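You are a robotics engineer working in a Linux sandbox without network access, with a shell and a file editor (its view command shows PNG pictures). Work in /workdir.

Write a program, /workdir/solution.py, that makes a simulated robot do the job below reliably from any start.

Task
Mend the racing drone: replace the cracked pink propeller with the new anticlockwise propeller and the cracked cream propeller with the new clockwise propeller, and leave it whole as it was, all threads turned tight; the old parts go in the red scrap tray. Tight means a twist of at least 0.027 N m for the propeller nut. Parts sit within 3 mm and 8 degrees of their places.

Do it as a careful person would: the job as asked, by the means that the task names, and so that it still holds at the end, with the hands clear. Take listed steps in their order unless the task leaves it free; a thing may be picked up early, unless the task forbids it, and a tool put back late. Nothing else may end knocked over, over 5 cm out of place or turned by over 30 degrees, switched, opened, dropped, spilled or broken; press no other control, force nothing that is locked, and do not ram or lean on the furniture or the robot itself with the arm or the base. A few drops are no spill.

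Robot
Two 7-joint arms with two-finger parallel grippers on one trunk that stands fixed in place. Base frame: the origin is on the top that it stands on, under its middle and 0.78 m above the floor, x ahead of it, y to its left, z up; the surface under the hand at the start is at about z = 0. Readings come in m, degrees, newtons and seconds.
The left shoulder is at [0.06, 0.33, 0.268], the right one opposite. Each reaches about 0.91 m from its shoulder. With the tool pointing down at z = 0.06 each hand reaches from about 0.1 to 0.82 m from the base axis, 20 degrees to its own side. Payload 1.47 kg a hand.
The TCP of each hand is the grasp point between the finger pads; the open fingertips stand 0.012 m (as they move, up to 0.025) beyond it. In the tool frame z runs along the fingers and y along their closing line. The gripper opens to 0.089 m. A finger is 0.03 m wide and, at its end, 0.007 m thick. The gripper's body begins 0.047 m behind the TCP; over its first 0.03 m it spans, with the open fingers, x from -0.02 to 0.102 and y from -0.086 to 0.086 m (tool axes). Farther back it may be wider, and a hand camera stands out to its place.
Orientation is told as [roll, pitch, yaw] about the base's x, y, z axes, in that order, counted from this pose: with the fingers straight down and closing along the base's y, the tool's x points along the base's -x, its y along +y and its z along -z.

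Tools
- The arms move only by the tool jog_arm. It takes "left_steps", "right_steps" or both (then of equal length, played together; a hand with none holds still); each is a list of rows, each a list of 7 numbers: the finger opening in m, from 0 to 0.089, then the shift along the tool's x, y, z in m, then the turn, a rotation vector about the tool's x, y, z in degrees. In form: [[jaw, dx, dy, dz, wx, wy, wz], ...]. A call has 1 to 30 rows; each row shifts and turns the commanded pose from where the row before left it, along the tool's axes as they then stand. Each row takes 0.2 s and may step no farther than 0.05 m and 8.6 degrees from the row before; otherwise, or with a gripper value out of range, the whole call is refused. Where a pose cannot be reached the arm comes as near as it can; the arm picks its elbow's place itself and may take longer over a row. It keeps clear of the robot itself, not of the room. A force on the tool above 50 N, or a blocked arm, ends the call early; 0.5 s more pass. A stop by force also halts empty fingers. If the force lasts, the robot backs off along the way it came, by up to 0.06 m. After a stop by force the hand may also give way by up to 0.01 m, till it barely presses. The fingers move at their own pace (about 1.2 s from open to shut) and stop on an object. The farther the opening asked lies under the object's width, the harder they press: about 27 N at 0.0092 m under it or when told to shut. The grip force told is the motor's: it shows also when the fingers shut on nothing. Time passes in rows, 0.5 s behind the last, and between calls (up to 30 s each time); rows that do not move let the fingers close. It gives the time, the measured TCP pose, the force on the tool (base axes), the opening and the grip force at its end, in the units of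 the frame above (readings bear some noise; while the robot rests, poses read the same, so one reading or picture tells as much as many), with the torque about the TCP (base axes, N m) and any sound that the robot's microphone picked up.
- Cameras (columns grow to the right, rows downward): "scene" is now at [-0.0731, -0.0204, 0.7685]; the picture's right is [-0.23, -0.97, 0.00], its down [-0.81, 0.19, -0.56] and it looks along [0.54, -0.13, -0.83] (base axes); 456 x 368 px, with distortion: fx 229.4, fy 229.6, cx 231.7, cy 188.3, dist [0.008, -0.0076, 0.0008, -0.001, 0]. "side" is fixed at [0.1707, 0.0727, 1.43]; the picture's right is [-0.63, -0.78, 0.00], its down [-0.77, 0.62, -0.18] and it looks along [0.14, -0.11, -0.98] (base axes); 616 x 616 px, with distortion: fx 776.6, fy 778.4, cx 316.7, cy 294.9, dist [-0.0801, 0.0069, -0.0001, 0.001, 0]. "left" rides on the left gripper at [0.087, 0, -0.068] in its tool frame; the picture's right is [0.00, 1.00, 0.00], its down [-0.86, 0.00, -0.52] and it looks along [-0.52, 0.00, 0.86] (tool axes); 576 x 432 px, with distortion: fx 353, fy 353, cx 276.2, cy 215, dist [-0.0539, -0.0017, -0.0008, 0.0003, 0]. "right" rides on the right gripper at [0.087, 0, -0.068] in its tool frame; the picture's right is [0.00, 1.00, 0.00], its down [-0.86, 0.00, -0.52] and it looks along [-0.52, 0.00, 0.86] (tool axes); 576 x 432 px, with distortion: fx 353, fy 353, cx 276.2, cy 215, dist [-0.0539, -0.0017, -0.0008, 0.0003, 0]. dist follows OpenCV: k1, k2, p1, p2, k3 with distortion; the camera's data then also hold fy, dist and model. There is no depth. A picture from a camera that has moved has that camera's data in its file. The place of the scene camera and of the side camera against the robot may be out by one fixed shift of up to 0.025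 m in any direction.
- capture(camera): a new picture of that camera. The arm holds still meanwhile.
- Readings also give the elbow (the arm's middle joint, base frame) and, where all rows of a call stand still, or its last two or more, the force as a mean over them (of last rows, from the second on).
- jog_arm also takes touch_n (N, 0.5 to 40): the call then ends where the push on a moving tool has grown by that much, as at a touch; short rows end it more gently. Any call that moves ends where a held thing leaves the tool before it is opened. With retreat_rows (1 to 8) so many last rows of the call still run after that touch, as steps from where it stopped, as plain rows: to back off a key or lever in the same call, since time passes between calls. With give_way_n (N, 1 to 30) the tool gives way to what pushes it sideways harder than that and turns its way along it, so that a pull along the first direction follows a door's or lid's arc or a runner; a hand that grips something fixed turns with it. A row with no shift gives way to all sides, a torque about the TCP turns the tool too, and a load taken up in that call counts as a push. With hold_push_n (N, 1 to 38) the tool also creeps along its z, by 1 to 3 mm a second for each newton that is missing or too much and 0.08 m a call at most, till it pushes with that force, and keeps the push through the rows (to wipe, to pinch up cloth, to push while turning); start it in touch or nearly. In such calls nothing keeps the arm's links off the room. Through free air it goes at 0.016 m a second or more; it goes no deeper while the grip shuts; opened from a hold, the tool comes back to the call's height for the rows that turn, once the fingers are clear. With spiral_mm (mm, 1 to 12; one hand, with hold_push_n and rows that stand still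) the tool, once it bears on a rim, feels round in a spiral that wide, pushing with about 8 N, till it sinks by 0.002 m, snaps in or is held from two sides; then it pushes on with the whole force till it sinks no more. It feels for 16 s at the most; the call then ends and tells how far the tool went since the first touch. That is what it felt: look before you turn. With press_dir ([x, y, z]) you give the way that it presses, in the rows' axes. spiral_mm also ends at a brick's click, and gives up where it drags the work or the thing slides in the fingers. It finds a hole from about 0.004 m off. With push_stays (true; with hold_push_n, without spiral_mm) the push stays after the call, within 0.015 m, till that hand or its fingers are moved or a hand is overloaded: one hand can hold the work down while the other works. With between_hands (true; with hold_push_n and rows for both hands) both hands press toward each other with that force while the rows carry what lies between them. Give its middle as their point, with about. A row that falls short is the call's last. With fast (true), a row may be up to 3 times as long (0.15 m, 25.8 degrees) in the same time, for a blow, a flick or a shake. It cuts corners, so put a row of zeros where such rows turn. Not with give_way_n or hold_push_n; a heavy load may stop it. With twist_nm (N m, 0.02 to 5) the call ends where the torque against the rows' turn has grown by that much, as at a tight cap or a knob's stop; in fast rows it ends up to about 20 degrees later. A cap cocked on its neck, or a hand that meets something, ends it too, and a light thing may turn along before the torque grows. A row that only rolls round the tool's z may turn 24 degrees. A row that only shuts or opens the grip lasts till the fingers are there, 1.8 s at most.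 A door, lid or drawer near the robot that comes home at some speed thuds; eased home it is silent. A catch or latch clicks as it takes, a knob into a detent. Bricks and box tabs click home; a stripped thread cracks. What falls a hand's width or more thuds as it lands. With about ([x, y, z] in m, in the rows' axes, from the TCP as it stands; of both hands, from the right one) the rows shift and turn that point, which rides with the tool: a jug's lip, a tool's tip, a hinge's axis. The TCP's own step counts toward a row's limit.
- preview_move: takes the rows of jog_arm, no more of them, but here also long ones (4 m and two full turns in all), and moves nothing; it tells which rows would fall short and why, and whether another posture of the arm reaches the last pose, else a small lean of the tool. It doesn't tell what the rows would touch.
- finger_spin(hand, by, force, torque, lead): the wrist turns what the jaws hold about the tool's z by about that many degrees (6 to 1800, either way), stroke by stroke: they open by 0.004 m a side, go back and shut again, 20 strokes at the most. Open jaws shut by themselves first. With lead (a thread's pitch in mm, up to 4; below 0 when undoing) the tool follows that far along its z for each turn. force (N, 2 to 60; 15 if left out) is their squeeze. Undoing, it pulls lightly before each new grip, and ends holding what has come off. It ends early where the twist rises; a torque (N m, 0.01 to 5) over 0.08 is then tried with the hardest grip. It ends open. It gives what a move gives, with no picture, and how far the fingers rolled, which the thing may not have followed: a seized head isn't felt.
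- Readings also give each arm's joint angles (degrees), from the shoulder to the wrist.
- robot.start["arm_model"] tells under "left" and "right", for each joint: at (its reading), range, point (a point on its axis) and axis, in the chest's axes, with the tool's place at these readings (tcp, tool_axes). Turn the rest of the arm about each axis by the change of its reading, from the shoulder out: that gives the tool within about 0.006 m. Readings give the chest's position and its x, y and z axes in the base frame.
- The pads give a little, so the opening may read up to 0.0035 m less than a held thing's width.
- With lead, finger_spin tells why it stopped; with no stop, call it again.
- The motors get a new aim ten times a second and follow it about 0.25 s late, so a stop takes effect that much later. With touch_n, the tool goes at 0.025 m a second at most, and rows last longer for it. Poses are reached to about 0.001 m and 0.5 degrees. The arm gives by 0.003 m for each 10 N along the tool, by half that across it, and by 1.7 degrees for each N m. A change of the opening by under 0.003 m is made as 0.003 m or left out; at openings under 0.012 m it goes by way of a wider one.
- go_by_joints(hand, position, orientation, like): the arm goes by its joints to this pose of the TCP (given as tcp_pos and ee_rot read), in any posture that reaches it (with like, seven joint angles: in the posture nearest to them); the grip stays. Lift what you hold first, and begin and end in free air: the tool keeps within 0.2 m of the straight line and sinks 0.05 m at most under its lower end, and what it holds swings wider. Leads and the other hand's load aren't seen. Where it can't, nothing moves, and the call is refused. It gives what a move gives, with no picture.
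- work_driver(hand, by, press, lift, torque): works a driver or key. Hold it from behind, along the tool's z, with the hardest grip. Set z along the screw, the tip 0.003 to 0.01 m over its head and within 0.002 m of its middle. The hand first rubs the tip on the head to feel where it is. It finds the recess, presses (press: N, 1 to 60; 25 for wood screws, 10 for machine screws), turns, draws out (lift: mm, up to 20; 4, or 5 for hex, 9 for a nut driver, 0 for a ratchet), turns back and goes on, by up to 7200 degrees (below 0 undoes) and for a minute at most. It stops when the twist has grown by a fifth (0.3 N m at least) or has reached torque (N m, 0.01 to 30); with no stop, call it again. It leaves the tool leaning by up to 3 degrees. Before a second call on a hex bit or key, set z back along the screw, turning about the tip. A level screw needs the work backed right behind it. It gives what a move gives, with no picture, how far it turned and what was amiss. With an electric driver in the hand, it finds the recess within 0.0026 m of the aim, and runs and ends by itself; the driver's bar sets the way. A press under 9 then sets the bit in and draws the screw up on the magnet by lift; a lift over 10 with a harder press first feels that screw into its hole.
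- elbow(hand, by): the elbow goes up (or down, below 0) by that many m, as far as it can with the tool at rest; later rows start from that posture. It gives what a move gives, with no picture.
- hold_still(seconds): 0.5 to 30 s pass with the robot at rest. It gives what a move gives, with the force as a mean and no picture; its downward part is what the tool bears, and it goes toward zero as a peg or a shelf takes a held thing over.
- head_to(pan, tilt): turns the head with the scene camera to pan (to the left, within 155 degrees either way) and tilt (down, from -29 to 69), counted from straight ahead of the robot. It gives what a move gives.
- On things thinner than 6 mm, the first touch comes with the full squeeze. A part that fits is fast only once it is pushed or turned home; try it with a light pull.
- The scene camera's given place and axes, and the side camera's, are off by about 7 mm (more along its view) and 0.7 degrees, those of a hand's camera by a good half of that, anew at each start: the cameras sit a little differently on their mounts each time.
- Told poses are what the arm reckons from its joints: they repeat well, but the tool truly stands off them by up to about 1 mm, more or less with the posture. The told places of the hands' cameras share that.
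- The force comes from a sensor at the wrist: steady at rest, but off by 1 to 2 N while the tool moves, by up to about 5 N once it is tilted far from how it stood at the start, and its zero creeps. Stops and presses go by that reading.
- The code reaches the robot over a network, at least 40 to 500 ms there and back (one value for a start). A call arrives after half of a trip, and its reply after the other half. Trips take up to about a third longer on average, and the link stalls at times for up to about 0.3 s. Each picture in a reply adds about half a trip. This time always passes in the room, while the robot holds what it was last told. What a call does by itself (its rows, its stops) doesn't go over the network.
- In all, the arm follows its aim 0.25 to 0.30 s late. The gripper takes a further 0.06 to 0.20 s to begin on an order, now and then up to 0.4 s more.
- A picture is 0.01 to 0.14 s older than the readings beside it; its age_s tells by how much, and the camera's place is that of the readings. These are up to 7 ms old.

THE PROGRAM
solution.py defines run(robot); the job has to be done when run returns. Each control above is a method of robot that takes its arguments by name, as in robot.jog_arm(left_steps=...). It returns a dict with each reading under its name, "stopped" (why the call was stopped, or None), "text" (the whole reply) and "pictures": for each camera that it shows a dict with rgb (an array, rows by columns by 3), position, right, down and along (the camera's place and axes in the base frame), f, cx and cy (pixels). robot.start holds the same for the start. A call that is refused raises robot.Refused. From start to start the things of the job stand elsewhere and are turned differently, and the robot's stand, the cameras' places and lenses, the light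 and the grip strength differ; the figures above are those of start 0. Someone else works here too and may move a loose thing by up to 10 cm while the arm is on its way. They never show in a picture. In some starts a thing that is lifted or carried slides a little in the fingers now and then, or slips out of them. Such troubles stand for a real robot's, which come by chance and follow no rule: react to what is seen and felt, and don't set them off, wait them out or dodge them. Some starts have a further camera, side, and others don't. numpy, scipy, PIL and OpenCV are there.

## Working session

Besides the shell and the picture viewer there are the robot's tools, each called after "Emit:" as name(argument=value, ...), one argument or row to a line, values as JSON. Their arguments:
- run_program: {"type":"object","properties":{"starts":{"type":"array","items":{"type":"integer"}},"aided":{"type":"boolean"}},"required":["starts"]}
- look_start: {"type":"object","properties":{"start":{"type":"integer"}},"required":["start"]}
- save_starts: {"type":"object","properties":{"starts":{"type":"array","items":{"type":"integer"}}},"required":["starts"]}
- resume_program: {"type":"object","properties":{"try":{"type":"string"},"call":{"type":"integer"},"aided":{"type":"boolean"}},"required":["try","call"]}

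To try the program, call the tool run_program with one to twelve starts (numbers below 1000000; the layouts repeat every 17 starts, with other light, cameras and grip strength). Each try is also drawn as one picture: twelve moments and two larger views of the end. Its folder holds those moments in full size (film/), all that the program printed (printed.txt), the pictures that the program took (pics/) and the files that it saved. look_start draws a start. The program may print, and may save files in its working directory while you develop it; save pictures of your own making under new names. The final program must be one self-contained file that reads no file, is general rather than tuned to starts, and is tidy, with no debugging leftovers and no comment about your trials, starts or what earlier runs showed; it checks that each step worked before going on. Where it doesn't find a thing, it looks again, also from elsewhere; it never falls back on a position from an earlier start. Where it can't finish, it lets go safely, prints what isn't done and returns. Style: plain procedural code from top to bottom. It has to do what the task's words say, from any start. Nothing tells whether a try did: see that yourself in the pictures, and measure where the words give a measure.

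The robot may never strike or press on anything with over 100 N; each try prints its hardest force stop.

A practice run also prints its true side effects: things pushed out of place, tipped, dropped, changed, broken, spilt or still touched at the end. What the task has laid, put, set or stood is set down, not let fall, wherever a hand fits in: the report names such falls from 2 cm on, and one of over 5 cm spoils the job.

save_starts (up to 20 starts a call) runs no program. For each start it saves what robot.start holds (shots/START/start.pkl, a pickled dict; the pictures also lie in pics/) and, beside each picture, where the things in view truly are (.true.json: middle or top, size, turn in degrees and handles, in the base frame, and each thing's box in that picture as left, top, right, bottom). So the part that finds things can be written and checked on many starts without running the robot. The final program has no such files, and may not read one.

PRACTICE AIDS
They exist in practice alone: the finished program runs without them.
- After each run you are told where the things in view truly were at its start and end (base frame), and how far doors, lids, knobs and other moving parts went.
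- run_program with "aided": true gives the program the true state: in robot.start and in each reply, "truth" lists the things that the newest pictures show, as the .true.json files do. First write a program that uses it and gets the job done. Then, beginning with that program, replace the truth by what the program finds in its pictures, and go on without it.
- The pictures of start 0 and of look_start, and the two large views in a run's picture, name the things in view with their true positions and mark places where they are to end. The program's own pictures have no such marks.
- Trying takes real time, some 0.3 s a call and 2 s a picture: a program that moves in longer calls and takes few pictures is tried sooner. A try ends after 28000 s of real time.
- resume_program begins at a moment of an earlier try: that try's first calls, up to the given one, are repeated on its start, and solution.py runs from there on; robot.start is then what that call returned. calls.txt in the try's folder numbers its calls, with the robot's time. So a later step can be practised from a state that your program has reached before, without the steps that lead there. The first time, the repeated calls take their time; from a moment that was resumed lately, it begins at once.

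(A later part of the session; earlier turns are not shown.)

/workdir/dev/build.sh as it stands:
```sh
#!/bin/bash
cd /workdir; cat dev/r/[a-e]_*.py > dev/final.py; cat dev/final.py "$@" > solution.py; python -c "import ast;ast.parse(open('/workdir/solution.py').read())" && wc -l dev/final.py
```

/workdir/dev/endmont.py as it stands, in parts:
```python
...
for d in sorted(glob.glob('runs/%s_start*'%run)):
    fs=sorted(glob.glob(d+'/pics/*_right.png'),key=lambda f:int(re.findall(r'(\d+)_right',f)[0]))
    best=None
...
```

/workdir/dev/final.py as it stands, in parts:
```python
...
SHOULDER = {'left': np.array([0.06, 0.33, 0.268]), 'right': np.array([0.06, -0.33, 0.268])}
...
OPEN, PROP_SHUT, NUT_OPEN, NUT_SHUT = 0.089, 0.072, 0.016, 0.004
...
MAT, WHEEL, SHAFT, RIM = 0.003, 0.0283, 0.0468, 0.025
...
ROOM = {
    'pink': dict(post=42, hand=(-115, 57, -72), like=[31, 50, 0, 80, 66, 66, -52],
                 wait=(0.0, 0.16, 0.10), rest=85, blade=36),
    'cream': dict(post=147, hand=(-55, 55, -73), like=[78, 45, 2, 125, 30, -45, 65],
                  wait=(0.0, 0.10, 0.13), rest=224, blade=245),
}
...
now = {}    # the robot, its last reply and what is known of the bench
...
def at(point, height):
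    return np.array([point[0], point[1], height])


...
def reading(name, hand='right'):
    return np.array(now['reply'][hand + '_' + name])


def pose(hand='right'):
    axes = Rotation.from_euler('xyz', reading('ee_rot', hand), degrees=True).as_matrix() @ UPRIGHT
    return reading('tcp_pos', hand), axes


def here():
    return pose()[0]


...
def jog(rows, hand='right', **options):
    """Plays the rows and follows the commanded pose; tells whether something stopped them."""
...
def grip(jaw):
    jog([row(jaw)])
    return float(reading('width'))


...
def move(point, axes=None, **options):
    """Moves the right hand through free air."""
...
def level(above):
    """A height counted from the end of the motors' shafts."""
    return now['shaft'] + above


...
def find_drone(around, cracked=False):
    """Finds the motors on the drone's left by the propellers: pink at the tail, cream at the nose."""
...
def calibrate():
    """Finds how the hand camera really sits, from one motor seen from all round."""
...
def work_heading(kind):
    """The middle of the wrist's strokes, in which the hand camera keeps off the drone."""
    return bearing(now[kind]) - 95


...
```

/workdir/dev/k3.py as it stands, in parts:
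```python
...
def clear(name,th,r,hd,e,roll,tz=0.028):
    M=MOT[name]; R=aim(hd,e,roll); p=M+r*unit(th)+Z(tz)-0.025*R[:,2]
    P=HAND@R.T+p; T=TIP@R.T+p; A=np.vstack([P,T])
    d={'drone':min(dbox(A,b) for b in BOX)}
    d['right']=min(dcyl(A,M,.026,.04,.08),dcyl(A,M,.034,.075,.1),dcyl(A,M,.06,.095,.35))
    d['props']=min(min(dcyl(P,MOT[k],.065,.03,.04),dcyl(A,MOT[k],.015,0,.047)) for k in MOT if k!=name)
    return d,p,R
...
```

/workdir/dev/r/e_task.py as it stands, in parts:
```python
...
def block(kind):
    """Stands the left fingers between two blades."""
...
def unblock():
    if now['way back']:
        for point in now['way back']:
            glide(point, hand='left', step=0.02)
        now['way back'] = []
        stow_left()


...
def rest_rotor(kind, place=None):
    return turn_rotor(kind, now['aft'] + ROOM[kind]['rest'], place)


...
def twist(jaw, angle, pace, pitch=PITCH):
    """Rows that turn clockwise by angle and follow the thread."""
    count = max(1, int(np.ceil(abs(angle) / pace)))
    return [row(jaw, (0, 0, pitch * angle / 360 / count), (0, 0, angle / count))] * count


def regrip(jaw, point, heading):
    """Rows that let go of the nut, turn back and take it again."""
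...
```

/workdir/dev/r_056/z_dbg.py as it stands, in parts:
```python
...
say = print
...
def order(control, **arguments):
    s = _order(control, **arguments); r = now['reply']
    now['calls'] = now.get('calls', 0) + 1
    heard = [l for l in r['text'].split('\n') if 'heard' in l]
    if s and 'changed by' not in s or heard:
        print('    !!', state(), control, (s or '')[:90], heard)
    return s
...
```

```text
truly, at the start (base frame, m): clockwise propeller middle [0.411, -0.15, 0.035], turned -90.0 degrees; anticlockwise propeller middle [0.479, 0.174, 0.024], turned -63.0 degrees; anticlockwise propeller middle [0.282, -0.146, 0.035], turned -90.0 degrees; clockwise propeller middle [0.537, 0.057, 0.024], turned -63.0 degrees; propeller nut middle [0.422, -0.156, 0.041], turned -90.0 degrees; propeller nut middle [0.423, -0.334, 0.041], turned -90.0 degrees; propeller nut middle [0.286, -0.158, 0.041], turned -90.0 degrees; propeller nut middle [0.289, -0.337, 0.041], turned -90.0 degrees; cracked pink propeller middle [0.433, -0.338, 0.035], turned -90.0 degrees; cracked cream propeller middle [0.296, -0.328, 0.035], turned -90.0 degrees; coiled cable middle [0.638, -0.494, 0.467], turned -4.0 degrees; rear left motor middle [0.423, -0.334, 0.022], turned to -0.0 degrees (shut 0.0, open 360.0); front left motor middle [0.289, -0.337, 0.022], turned to -0.0 degrees (shut 0.0, open 360.0); battery connector middle [0.365, -0.21, 0.055], turned to 67.1 degrees (shut 0.0, open 82.0); racing drone middle [0.353, -0.247, 0.047], turned -90.0 degrees; silicone repair mat middle [0.383, -0.266, 0.004], turned -90.0 degrees
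truly, at the end (base frame, m): clockwise propeller middle [0.406, -0.154, 0.035], turned -91.0 degrees; anticlockwise propeller middle [0.406, -0.335, 0.035], turned 93.0 degrees; anticlockwise propeller middle [0.278, -0.149, 0.035], turned -91.0 degrees; clockwise propeller middle [0.293, -0.343, 0.035], turned -153.0 degrees; propeller nut middle [0.417, -0.161, 0.041], turned -91.0 degrees; propeller nut middle [0.416, -0.339, 0.041], turned 8.0 degrees; propeller nut middle [0.281, -0.161, 0.041], turned -91.0 degrees; propeller nut middle [0.282, -0.34, 0.041], turned -40.0 degrees; cracked pink propeller middle [0.242, -0.591, 0.008], turned 173.0 degrees; cracked cream propeller middle [0.246, -0.572, 0.015], turned -44.0 degrees; red scrap tray top [0.245, -0.605, 0.004], turned -90.0 degrees; rear left motor middle [0.416, -0.339, 0.022], turned to 46.1 degrees (shut 0.0, open 360.0); front left motor middle [0.282, -0.34, 0.022], turned to 53.5 degrees (shut 0.0, open 360.0); racing drone middle [0.347, -0.251, 0.047], turned -91.0 degrees; battery connector middle [0.36, -0.214, 0.055], turned to 67.1 degrees (shut 0.0, open 82.0); silicone repair mat middle [0.383, -0.266, 0.004], turned -90.0 degrees
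truly, parts that move: rear left motor turns from 0 (shut) to 360 (open) degrees: -0 at the start, -26.3 to 62.6 on the way, 46.1 at the end; front left motor turns from 0 (shut) to 360 (open) degrees: -0 at the start, -10.3 to 121.7 on the way, 53.5 at the end; battery connector turns from 0 (shut) to 82 (open) degrees: 67.1 at the start, 67.1 to 67.1 on the way, 67.1 at the end; front right motor turns from 0 (shut) to 360 (open) degrees: -0 at the start, -0 to -0 on the way, 0 at the end; rear right motor turns from 0 (shut) to 360 (open) degrees: -0 at the start, -0 to -0 on the way, 0 at the end; second screw box lid turns from 0 (shut) to 150 (open) degrees: -0 at the start, -0 to -0 on the way, -0 at the end; first screw box lid turns from 0 (shut) to 150 (open) degrees: -0 at the start, -0 to -0 on the way, -0 at the end; third screw box lid turns from 0 (shut) to 150 (open) degrees: -0 at the start, -0 to -0 on the way, -0 at the end
Both propellers are replaced and their nuts are tight.

start 627: the program ran to its end; ended at 1562 s after 588 calls; force stops 0; side effects: none; picture: runs/059_start627/film.png
truly, at the start (base frame, m): clockwise propeller middle [0.461, -0.1, 0.035], turned -90.0 degrees; anticlockwise propeller middle [0.548, 0.23, 0.024], turned -90.0 degrees; anticlockwise propeller middle [0.332, -0.096, 0.035], turned -90.0 degrees; clockwise propeller middle [0.545, 0.1, 0.024], turned -90.0 degrees; propeller nut middle [0.472, -0.106, 0.041], turned -90.0 degrees; propeller nut middle [0.473, -0.284, 0.041], turned -90.0 degrees; propeller nut middle [0.336, -0.108, 0.041], turned -90.0 degrees; propeller nut middle [0.339, -0.287, 0.041], turned -90.0 degrees; cracked pink propeller middle [0.483, -0.288,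 0.035], turned -90.0 degrees; cracked cream propeller middle [0.346, -0.278, 0.035], turned -90.0 degrees; red scrap tray top [0.295, -0.555, 0.004], turned -90.0 degrees; battery connector middle [0.415, -0.16, 0.055], turned to 67.1 degrees (shut 0.0, open 82.0); front right motor middle [0.336, -0.108, 0.022], turned to -0.0 degrees (shut 0.0, open 360.0); rear right motor middle [0.472, -0.106, 0.022], turned to -0.0 degrees (shut 0.0, open 360.0); racing drone middle [0.403, -0.197, 0.047], turned -90.0 degrees; silicone repair mat middle [0.433, -0.216, 0.004], turned -90.0 degrees
truly, at the end (base frame, m): clockwise propeller middle [0.457, -0.101, 0.035], turned -93.0 degrees; anticlockwise propeller middle [0.467, -0.281, 0.035], turned -42.0 degrees; anticlockwise propeller middle [0.328, -0.089, 0.035], turned -93.0 degrees; clockwise propeller middle [0.335, -0.284, 0.035], turned -154.0 degrees; propeller nut middle [0.467, -0.108, 0.041], turned -93.0 degrees; propeller nut middle [0.457, -0.286, 0.041], turned -61.0 degrees; propeller nut middle [0.331, -0.102, 0.041], turned -93.0 degrees; propeller nut middle [0.323, -0.281, 0.041], turned -154.0 degrees; cracked pink propeller middle [0.286, -0.538, 0.008], turned 166.0 degrees; cracked cream propeller middle [0.295, -0.52, 0.015], turned -39.0 degrees; red scrap tray top [0.295, -0.555, 0.004], turned -90.0 degrees; rear left motor middle [0.457, -0.286, 0.022], turned to 36.7 degrees (shut 0.0, open 360.0); front left motor middle [0.323, -0.281, 0.022], turned to 59.2 degrees (shut 0.0, open 360.0); racing drone middle [0.393, -0.194, 0.047], turned -93.0 degrees; silicone repair mat middle [0.433, -0.216, 0.004], turned -90.0 degrees; battery connector middle [0.407, -0.158, 0.055], turned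 to 67.2 degrees (shut 0.0, open 82.0)
truly, parts that move: battery connector turns from 0 (shut) to 82 (open) degrees: 67.1 at the start, 67.1 to 67.2 on the way, 67.2 at the end; front right motor turns from 0 (shut) to 360 (open) degrees: -0 at the start, -0 to -0 on the way, 0 at the end; rear right motor turns from 0 (shut) to 360 (open) degrees: -0 at the start, -0 to -0 on the way, 0 at the end; front left motor turns from 0 (shut) to 360 (open) degrees: -0 at the start, -0 to 137.1 on the way, 59.2 at the end; rear left motor turns from 0 (shut) to 360 (open) degrees: -0 at the start, -38.3 to 66.2 on the way, 36.7 at the end; second screw box lid turns from 0 (shut) to 150 (open) degrees: -0 at the start, -0 to -0 on the way, -0 at the end; third screw box lid turns from 0 (shut) to 150 (open) degrees: -0 at the start, -0 to -0 on the way, -0 at the end; first screw box lid turns from 0 (shut) to 150 (open) degrees: -0 at the start, -0 to -0 on the way, -0 at the end
While tightening the cream nut: there is no nut between the fingers.
Both propellers are replaced and their nuts are tight.

start 628: the program ran to its end; ended at 1015 s after 444 calls; force stops 0; side effects: none; picture: runs/059_start628/film.png
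truly, at the start (base frame, m): clockwise propeller middle [0.411, -0.2, 0.035], turned -90.0 degrees; anticlockwise propeller middle [0.451, 0.123, 0.024], turned -70.0 degrees; anticlockwise propeller middle [0.282, -0.196, 0.035], turned -90.0 degrees; clockwise propeller middle [0.491, -0.001, 0.024], turned -70.0 degrees; propeller nut middle [0.422, -0.206, 0.041], turned -90.0 degrees; propeller nut middle [0.423, -0.384, 0.041], turned -90.0 degrees; propeller nut middle [0.286, -0.208, 0.041], turned -90.0 degrees; propeller nut middle [0.289, -0.387, 0.041], turned -90.0 degrees; cracked pink propeller middle [0.433, -0.388, 0.035], turned -90.0 degrees; cracked cream propeller middle [0.296, -0.378, 0.035], turned -90.0 degrees; red scrap tray top [0.245, -0.655, 0.004], turned -90.0 degrees; coiled cable middle [0.638, -0.544, 0.467], turned -4.0 degrees; rear left motor middle [0.423, -0.384, 0.022], turned to -0.0 degrees (shut 0.0, open 360.0); elastic band over the drivers middle [0.69, -0.429, 0.156], slid to -0.0 (shut 0.0, open 0.018); hex driver middle [0.672, -0.46, 0.094], turned -100.0 degrees; battery connector middle [0.365, -0.26, 0.055], turned to 67.1 degrees (shut 0.0, open 82.0)
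truly, at the end (base frame, m): clockwise propeller middle [0.41, -0.194, 0.035], turned -89.0 degrees; anticlockwise propeller middle [0.415, -0.374, 0.035], turned 91.0 degrees; anticlockwise propeller middle [0.281, -0.192, 0.035], turned -89.0 degrees; clockwise propeller middle [0.302, -0.386, 0.035], turned -154.0 degrees; propeller nut middle [0.421, -0.2, 0.041], turned -89.0 degrees; propeller nut middle [0.425, -0.378, 0.041], turned 120.0 degrees; propeller nut middle [0.285, -0.205, 0.041], turned -89.0 degrees; propeller nut middle [0.291, -0.384, 0.041], turned 6.0 degrees; cracked pink propeller middle [0.242, -0.637, 0.008], turned 166.0 degrees; cracked cream propeller middle [0.247, -0.618, 0.015], turned -41.0 degrees; red scrap tray top [0.245, -0.655, 0.004], turned -90.0 degrees; rear left motor middle [0.425, -0.378, 0.022], turned to -61.2 degrees (shut 0.0, open 360.0); front left motor middle [0.291, -0.384, 0.022], turned to 56.7 degrees (shut 0.0, open 360.0); racing drone middle [0.354, -0.292, 0.047], turned -89.0 degrees; silicone repair mat middle [0.383, -0.316, 0.004], turned -90.0 degrees; battery connector middle [0.365, -0.255, 0.055], turned to 67.1 degrees (shut 0.0, open 82.0)
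truly, parts that move: rear left motor turns from 0 (shut) to 360 (open) degrees: -0 at the start, -100.3 to 26.7 on the way, -61.2 at the end; elastic band over the drivers slides from 0 (shut) to 18 (open) mm: -0 at the start, -0 to -0 on the way, -0 at the end; battery connector turns from 0 (shut) to 82 (open) degrees: 67.1 at the start, 67.1 to 67.1 on the way, 67.1 at the end; front right motor turns from 0 (shut) to 360 (open) degrees: -0 at the start, -0 to -0 on the way, -0 at the end; front left motor turns from 0 (shut) to 360 (open) degrees: -0 at the start, -0.7 to 126 on the way, 56.7 at the end; rear right motor turns from 0 (shut) to 360 (open) degrees: -0 at the start, -0 to -0 on the way, -0 at the end; second screw box lid turns from 0 (shut) to 150 (open) degrees: -0 at the start, -0 to -0 on the way, -0 at the end; third screw box lid turns from 0 (shut) to 150 (open) degrees: -0 at the start, -0 to -0 on the way, -0 at the end
Both propellers are replaced and their nuts are tight.
```

```bash
cd /workdir && cp solution.py dev/final_059.py && cp -r dev/r dev/r_059 && python - <<'E'
import glob,re,cv2,numpy as np
rows=[]
for d in sorted(glob.glob('runs/059_start*')):
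    fs=sorted(glob.glob(d+'/pics/*_right.png'),key=lambda f:int(re.findall(r'(\d+)_right',f)[0]))
    best=None
    for f in fs:
        im=cv2.imread(f).astype(float); b,g,r=np.moveaxis(im+5,-1,0)
        if ((r>1.6*g)&(r>1.6*b)&(g<1.4*b)&(r>40)).mean()>0.1: best=f
    a=cv2.resize(cv2.imread(best),(260,195),interpolation=cv2.INTER_AREA)
    cv2.putText(a,d.split('start')[1],(4,18),0,0.6,(0,255,255),2); rows.append(a)
cv2.imwrite('dev/trays_059.png',np.vstack([np.hstack(rows[i:i+4]) for i in range(0,12,4)]))
E
tail -n 2 runs/059_start627/calls.txt runs/059_start628/calls.txt; awk '$2>960' runs/059_start627/calls.txt | awk '{printf "%s:%s%s ",$1,int($2),substr($4,1,1)}'; echo; ls runs/059_start627/pics/*_right.png | sed 's/.*\///;s/_right.png//' | tail -n 34 | tr '\n' ' '
```

```text
==> runs/059_start627/calls.txt <==
585 1559.7 s jog_arm
586 1561.9 s jog_arm

==> runs/059_start628/calls.txt <==
443 1013.3 s jog_arm
444 1014.6 s jog_arm
330:960j 331:962g 332:965j 333:965c 334:967j 335:968j 336:974j 337:975j 338:977j 339:977c 340:978j 341:978c 342:981j 343:982j 344:984j 345:986j 346:988j 347:989j 348:989c 349:991j 350:991c 351:993j 352:995j 353:997j 354:999j 355:1000j 356:1002j 357:1002c 358:1004j 359:1005j 360:1006j 361:1009g 362:1012j 363:1012c 364:1016j 365:1016c 366:1019j 367:1019c 368:1022j 369:1026g 370:1028j 371:1031j 372:1032j 373:1035j 374:1037j 375:1039j 376:1040j 377:1042j 378:1043j 379:1045j 380:1049g 381:1050j 382:1052j 383:1053g 384:1055j 385:1056c 386:1058j 387:1060j 388:1061j 389:1062j 390:1063j 391:1065j 392:1065c 393:1067j 394:1068j 395:1069j 396:1072g 397:1075j 398:1075c 399:1079j 400:1079c 401:1082j 402:1082c 403:1084j 404:1085j 405:1087j 406:1091j 407:1092c 408:1094j 409:1096g 410:1099j 411:1099c 412:1102j 413:1103c 414:1106j 415:1106c 416:1107j 417:1108j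 418:1111g 419:1113j 420:1113c 421:1115j 422:1117j 423:1119j 424:1120j 425:1121j 426:1123j 427:1123c 428:1124j 429:1126j 430:1127g 431:1130j 432:1130j 433:1133j 434:1135j 435:1141j 436:1143j 437:1144j 438:1145j 439:1147j 440:1150j 441:1152j 442:1153j 443:1154j 444:1155j 445:1157g 446:1159j 447:1159c 448:1161j 449:1163j 450:1165j 451:1166j 452:1167j 453:1168j 454:1169c 455:1170j 456:1171j 457:1172j 458:1175g 459:1178j 460:1179c 461:1182j 462:1182c 463:1185j 464:1186c 465:1189j 466:1191j 467:1193j 468:1199j 469:1201j 470:1206j 471:1208j 472:1210j 473:1212j 474:1214j 475:1215j 476:1218j 477:1219j 478:1220j 479:1221j 480:1223g 481:1226j 482:1226c 483:1229j 484:1229c 485:1233j 486:1233c 487:1235j 488:1237j 489:1240j 490:1245j 491:1247j 492:1250j 493:1251j 494:1252j 495:1256j 496:1257j 497:1258j 498:1259j 499:1260j 500:1262j 501:1263j 502:1268g 503:1271j 504:1271c 505:1274j 506:1274c 507:1278j 508:1278c 509:1281j 510:1284j 511:1286j 512:1288j 513:1290j 514:1292j 515:1294j 516:1297j 517:1298j 518:1301j 519:1303j 520:1304j 521:1307j 522:1308j 523:1309j 524:1310j 525:1312g 526:1315j 527:1315c 528:1318j 529:1319c 530:1322j 531:1322c 532:1325j 533:1329g 534:1331j 535:1334j 536:1336j 537:1338j 538:1340j 539:1342j 540:1344j 541:1346j 542:1346c 543:1347h 544:1348j 545:1351j 546:1357j 547:1359j 548:1359c 549:1368j 550:1378j 551:1386j 552:1396j 553:1405j 554:1413j 555:1423j 556:1431j 557:1441j 558:1450j 559:1459j 560:1468j 561:1478j 562:1487j 563:1491j 564:1498j 565:1502j 566:1511j 567:1515j 568:1522j 569:1526j 570:1531j 571:1534j 572:1536j 573:1537j 574:1539j 575:1540j 576:1543j 577:1548g 578:1550j 579:1550c 580:1552j 581:1553j 582:1556j 583:1557j 584:1558j 585:1559j 586:1561j 
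402 404 411 417 420 422 440 447 454 456 458 464 468 470 472 477 484 505 512 518 520 522 541 543 545 564 566 568 587 589 592 603 609 642 
```

View /workdir/dev/trays_059.png

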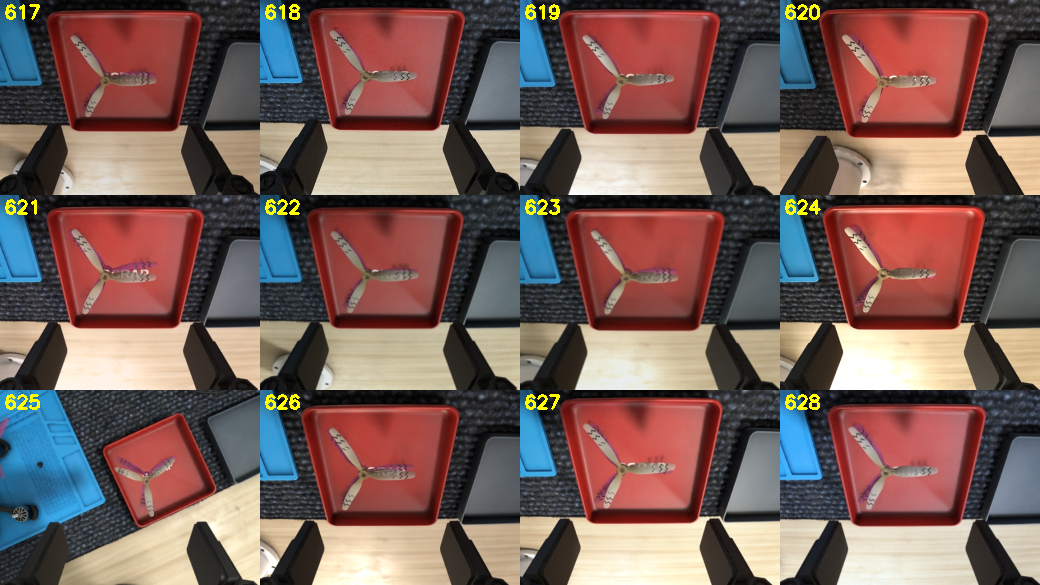

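```bash
cd /workdir && python - <<'E'
import cv2,numpy as np
rows=[]
for n in (404,411,417,420,422,440,447,454,458,464,468,472,484,505,512,518,541,564,587,592):
    im=cv2.imread('runs/059_start627/pics/%03d_right.png'%n)
    a=cv2.resize(im,(240,180),interpolation=cv2.INTER_AREA); cv2.putText(a,str(n),(4,18),0,0.6,(0,255,255),2); rows.append(a)
cv2.imwrite('dev/n627.png',np.vstack([np.hstack(rows[i:i+5]) for i in range(0,20,5)]))
E
cat > dev/t12.py <<'E'
def TEST(robot):
    now.clear()
    now.update({'robot': robot, 'reply': robot.start, 'mount': np.zeros(6), 'shaft': SHAFT, 'load': None, 'snapped': False, 'way back': [], 'slid': False, 'peg': np.zeros(3), 'attempt': 0, 'misses': 0})
    for hand in SHOULDER:
        now[hand + ' aim'], now[hand + ' jaw'] = pose(hand), min(OPEN, float(reading('width', hand)))
    grip(0.0); find_drone(at(here(), 0.0) + (0, 0.15, 0)); calibrate()
    for kind in ROOM:
        rest_rotor(kind); block(kind)
        grasp = at(now[kind], level(0.0187)); move(grasp, step=0.005)
        jog(regrip(0.0, grasp, work_heading(kind) - 60))
        order('hold_still', seconds=0.5); zero = reading('torque')[2]; out = []
        for k in range(30):
            jog(twist(0.0, -4, 2)); out.append(round(float(reading('torque')[2] - zero), 3))
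        say(kind, 'undoing, torque every 4 degrees:', out)
        grip(0.024); move(at(now[kind], level(0.043)), step=0.01); unblock()
E
dev/build.sh dev/r/z_dbg.py dev/t12.py
```

```text
1302 dev/final.py
```

View /workdir/dev/n627.png

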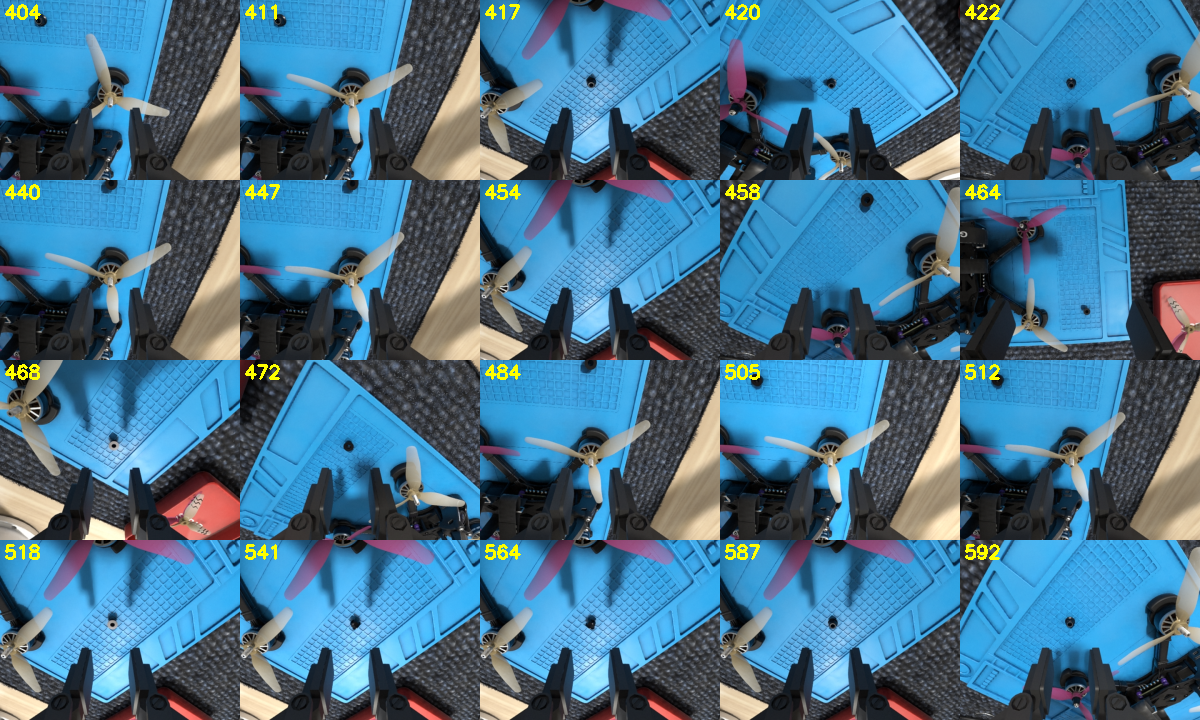

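Emit:
resume_program(
  try="059_start627",
  call=586,
)

```text
start 627: the program ran to its end; ended at 1524 s after 25 calls; force stops 0; side effects: prop rr is still touched; picture: runs/060_start627/film.png
truly, at the start (base frame, m): clockwise propeller middle [0.461, -0.1, 0.035], turned -90.0 degrees; anticlockwise propeller middle [0.548, 0.23, 0.024], turned -90.0 degrees; anticlockwise propeller middle [0.332, -0.096, 0.035], turned -90.0 degrees; clockwise propeller middle [0.545, 0.1, 0.024], turned -90.0 degrees; propeller nut middle [0.472, -0.106, 0.041], turned -90.0 degrees; propeller nut middle [0.473, -0.284, 0.041], turned -90.0 degrees; propeller nut middle [0.336, -0.108, 0.041], turned -90.0 degrees; propeller nut middle [0.339, -0.287, 0.041], turned -90.0 degrees; cracked pink propeller middle [0.483, -0.288, 0.035], turned -90.0 degrees; cracked cream propeller middle [0.346, -0.278, 0.035], turned -90.0 degrees; red scrap tray top [0.295, -0.555, 0.004], turned -90.0 degrees; battery connector middle [0.415, -0.16, 0.055], turned to 67.1 degrees (shut 0.0, open 82.0); front right motor middle [0.336, -0.108, 0.022], turned to -0.0 degrees (shut 0.0, open 360.0); rear right motor middle [0.472, -0.106, 0.022], turned to -0.0 degrees (shut 0.0, open 360.0); racing drone middle [0.403, -0.197, 0.047], turned -90.0 degrees; silicone repair mat middle [0.433, -0.216, 0.004], turned -90.0 degrees
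truly, at the end (base frame, m): clockwise propeller middle [0.458, -0.102, 0.035], turned -93.0 degrees; anticlockwise propeller middle [0.47, -0.289, 0.042], turned -79.0 degrees; anticlockwise propeller middle [0.329, -0.091, 0.035], turned -93.0 degrees; clockwise propeller middle [0.336, -0.285, 0.035], turned -153.0 degrees; propeller nut middle [0.468, -0.109, 0.041], turned -93.0 degrees; propeller nut middle [0.459, -0.222, 0.007], turned 141.0 degrees; propeller nut middle [0.332, -0.104, 0.041], turned -93.0 degrees; propeller nut middle [0.325, -0.283, 0.041], turned -155.0 degrees; cracked pink propeller middle [0.469, -0.293, 0.035], turned -98.0 degrees; cracked cream propeller middle [0.294, -0.52, 0.008], turned -41.0 degrees; red scrap tray top [0.295, -0.555, 0.004], turned -90.0 degrees; rear left motor middle [0.459, -0.287, 0.022], turned to -4.7 degrees (shut 0.0, open 360.0); silicone repair mat middle [0.433, -0.216, 0.004], turned -90.0 degrees; racing drone middle [0.394, -0.196, 0.047], turned -93.0 degrees; battery connector middle [0.408, -0.16, 0.055], turned to 67.2 degrees (shut 0.0, open 82.0); front left motor middle [0.325, -0.283, 0.022], turned to 55.9 degrees (shut 0.0, open 360.0)
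truly, parts that move: battery connector turns from 0 (shut) to 82 (open) degrees: 67.1 at the start, 67.1 to 67.2 on the way, 67.2 at the end; front right motor turns from 0 (shut) to 360 (open) degrees: -0 at the start, -0 to -0 on the way, 0 at the end; rear right motor turns from 0 (shut) to 360 (open) degrees: -0 at the start, -0 to -0 on the way, 0 at the end; front left motor turns from 0 (shut) to 360 (open) degrees: -0 at the start, -0.1 to 136.2 on the way, 55.9 at the end; rear left motor turns from 0 (shut) to 360 (open) degrees: -0 at the start, -70.6 to 29.5 on the way, -4.7 at the end; second screw box lid turns from 0 (shut) to 150 (open) degrees: -0 at the start, -0 to -0 on the way, -0 at the end; third screw box lid turns from 0 (shut) to 150 (open) degrees: -0 at the start, -0 to -0 on the way, -0 at the end; first screw box lid turns from 0 (shut) to 150 (open) degrees: -0 at the start, -0 to -0 on the way, -0 at the end
FAILED Setback('the fingers do not get down to the pink nut')
```

Emit:
resume_program(
  try="059_start628",
  call=444,
)

```text
start 628: the program ran to its end; ended at 1189 s after 130 calls; force stops 0; side effects: none; picture: runs/061_start628/film.png
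truly, at the start (base frame, m): clockwise propeller middle [0.411, -0.2, 0.035], turned -90.0 degrees; anticlockwise propeller middle [0.451, 0.123, 0.024], turned -70.0 degrees; anticlockwise propeller middle [0.282, -0.196, 0.035], turned -90.0 degrees; clockwise propeller middle [0.491, -0.001, 0.024], turned -70.0 degrees; propeller nut middle [0.422, -0.206, 0.041], turned -90.0 degrees; propeller nut middle [0.423, -0.384, 0.041], turned -90.0 degrees; propeller nut middle [0.286, -0.208, 0.041], turned -90.0 degrees; propeller nut middle [0.289, -0.387, 0.041], turned -90.0 degrees; cracked pink propeller middle [0.433, -0.388, 0.035], turned -90.0 degrees; cracked cream propeller middle [0.296, -0.378, 0.035], turned -90.0 degrees; red scrap tray top [0.245, -0.655, 0.004], turned -90.0 degrees; coiled cable middle [0.638, -0.544, 0.467], turned -4.0 degrees; rear left motor middle [0.423, -0.384, 0.022], turned to -0.0 degrees (shut 0.0, open 360.0); elastic band over the drivers middle [0.69, -0.429, 0.156], slid to -0.0 (shut 0.0, open 0.018); hex driver middle [0.672, -0.46, 0.094], turned -100.0 degrees; battery connector middle [0.365, -0.26, 0.055], turned to 67.1 degrees (shut 0.0, open 82.0)
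truly, at the end (base frame, m): clockwise propeller middle [0.41, -0.193, 0.035], turned -89.0 degrees; anticlockwise propeller middle [0.417, -0.386, 0.035], turned 167.0 degrees; anticlockwise propeller middle [0.281, -0.19, 0.035], turned -89.0 degrees; clockwise propeller middle [0.297, -0.39, 0.035], turned 174.0 degrees; propeller nut middle [0.421, -0.199, 0.041], turned -89.0 degrees; propeller nut middle [0.285, -0.203, 0.041], turned -89.0 degrees; propeller nut middle [0.289, -0.382, 0.041], turned 72.0 degrees; cracked pink propeller middle [0.242, -0.637, 0.008], turned 166.0 degrees; cracked cream propeller middle [0.247, -0.618, 0.015], turned -41.0 degrees; red scrap tray top [0.245, -0.655, 0.004], turned -90.0 degrees; front left motor middle [0.289, -0.382, 0.022], turned to 24.6 degrees (shut 0.0, open 360.0); racing drone middle [0.353, -0.29, 0.047], turned -89.0 degrees; rear left motor middle [0.423, -0.377, 0.022], turned to 15.6 degrees (shut 0.0, open 360.0); battery connector middle [0.364, -0.253, 0.055], turned to 67.1 degrees (shut 0.0, open 82.0); silicone repair mat middle [0.384, -0.316, 0.004], turned -90.0 degrees; front right motor middle [0.285, -0.203, 0.022], turned to -0.0 degrees (shut 0.0, open 360.0)
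truly, parts that move: rear left motor turns from 0 (shut) to 360 (open) degrees: -0 at the start, -100.3 to 26.7 on the way, 15.6 at the end; elastic band over the drivers slides from 0 (shut) to 18 (open) mm: -0 at the start, -0 to -0 on the way, -0 at the end; battery connector turns from 0 (shut) to 82 (open) degrees: 67.1 at the start, 67.1 to 67.1 on the way, 67.1 at the end; front right motor turns from 0 (shut) to 360 (open) degrees: -0 at the start, -0 to -0 on the way, -0 at the end; front left motor turns from 0 (shut) to 360 (open) degrees: -0 at the start, -0.7 to 126 on the way, 24.6 at the end; rear right motor turns from 0 (shut) to 360 (open) degrees: -0 at the start, -0 to -0 on the way, -0 at the end; second screw box lid turns from 0 (shut) to 150 (open) degrees: -0 at the start, -0 to -0 on the way, -0 at the end; third screw box lid turns from 0 (shut) to 150 (open) degrees: -0 at the start, -0 to -0 on the way, -0 at the end
pink undoing, torque every 4 degrees: [0.0, 0.0, 0.01, 0.0, 0.0, 0.0, 0.0, 0.0, 0.0, 0.0, 0.0, 0.0, 0.0, 0.0, -0.01, -0.05, -0.04, -0.04, -0.03, -0.02, -0.01, 0.0, 0.0, 0.0, 0.0, 0.0, -0.01, 0.0, 0.0, 0.0]
cream undoing, torque every 4 degrees: [-0.01, 0.0, -0.01, -0.01, 0.0, -0.05, -0.06, -0.05, -0.04, -0.03, -0.03, -0.02, -0.02, -0.01, -0.01, -0.01, -0.02, -0.01, -0.01, -0.01, -0.01, -0.01, -0.01, -0.01, -0.01, -0.01, -0.02, -0.01, -0.01, -0.01]
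```

```bash
cd /workdir && dev/build.sh && md5sum solution.py runs/058_start418/solution.py runs/059_start628/solution.py && grep -c -E "pickle|truth|TEST|open\(" solution.py; tail -n 4 solution.py
```

```text
1302 dev/final.py
611066e1fe9e6b54aa7f380aeedde720  solution.py
611066e1fe9e6b54aa7f380aeedde720  runs/058_start418/solution.py
611066e1fe9e6b54aa7f380aeedde720  runs/059_start628/solution.py
0
        move(at(parking(), level(0.12)))
        print('Both propellers are replaced and their nuts are tight.')
    except (Setback, robot.Refused) as trouble:
        print('Stopped: %s. Not done: %s.' % (trouble, '; '.join(step[0] for step in steps) or 'moving clear'))
```

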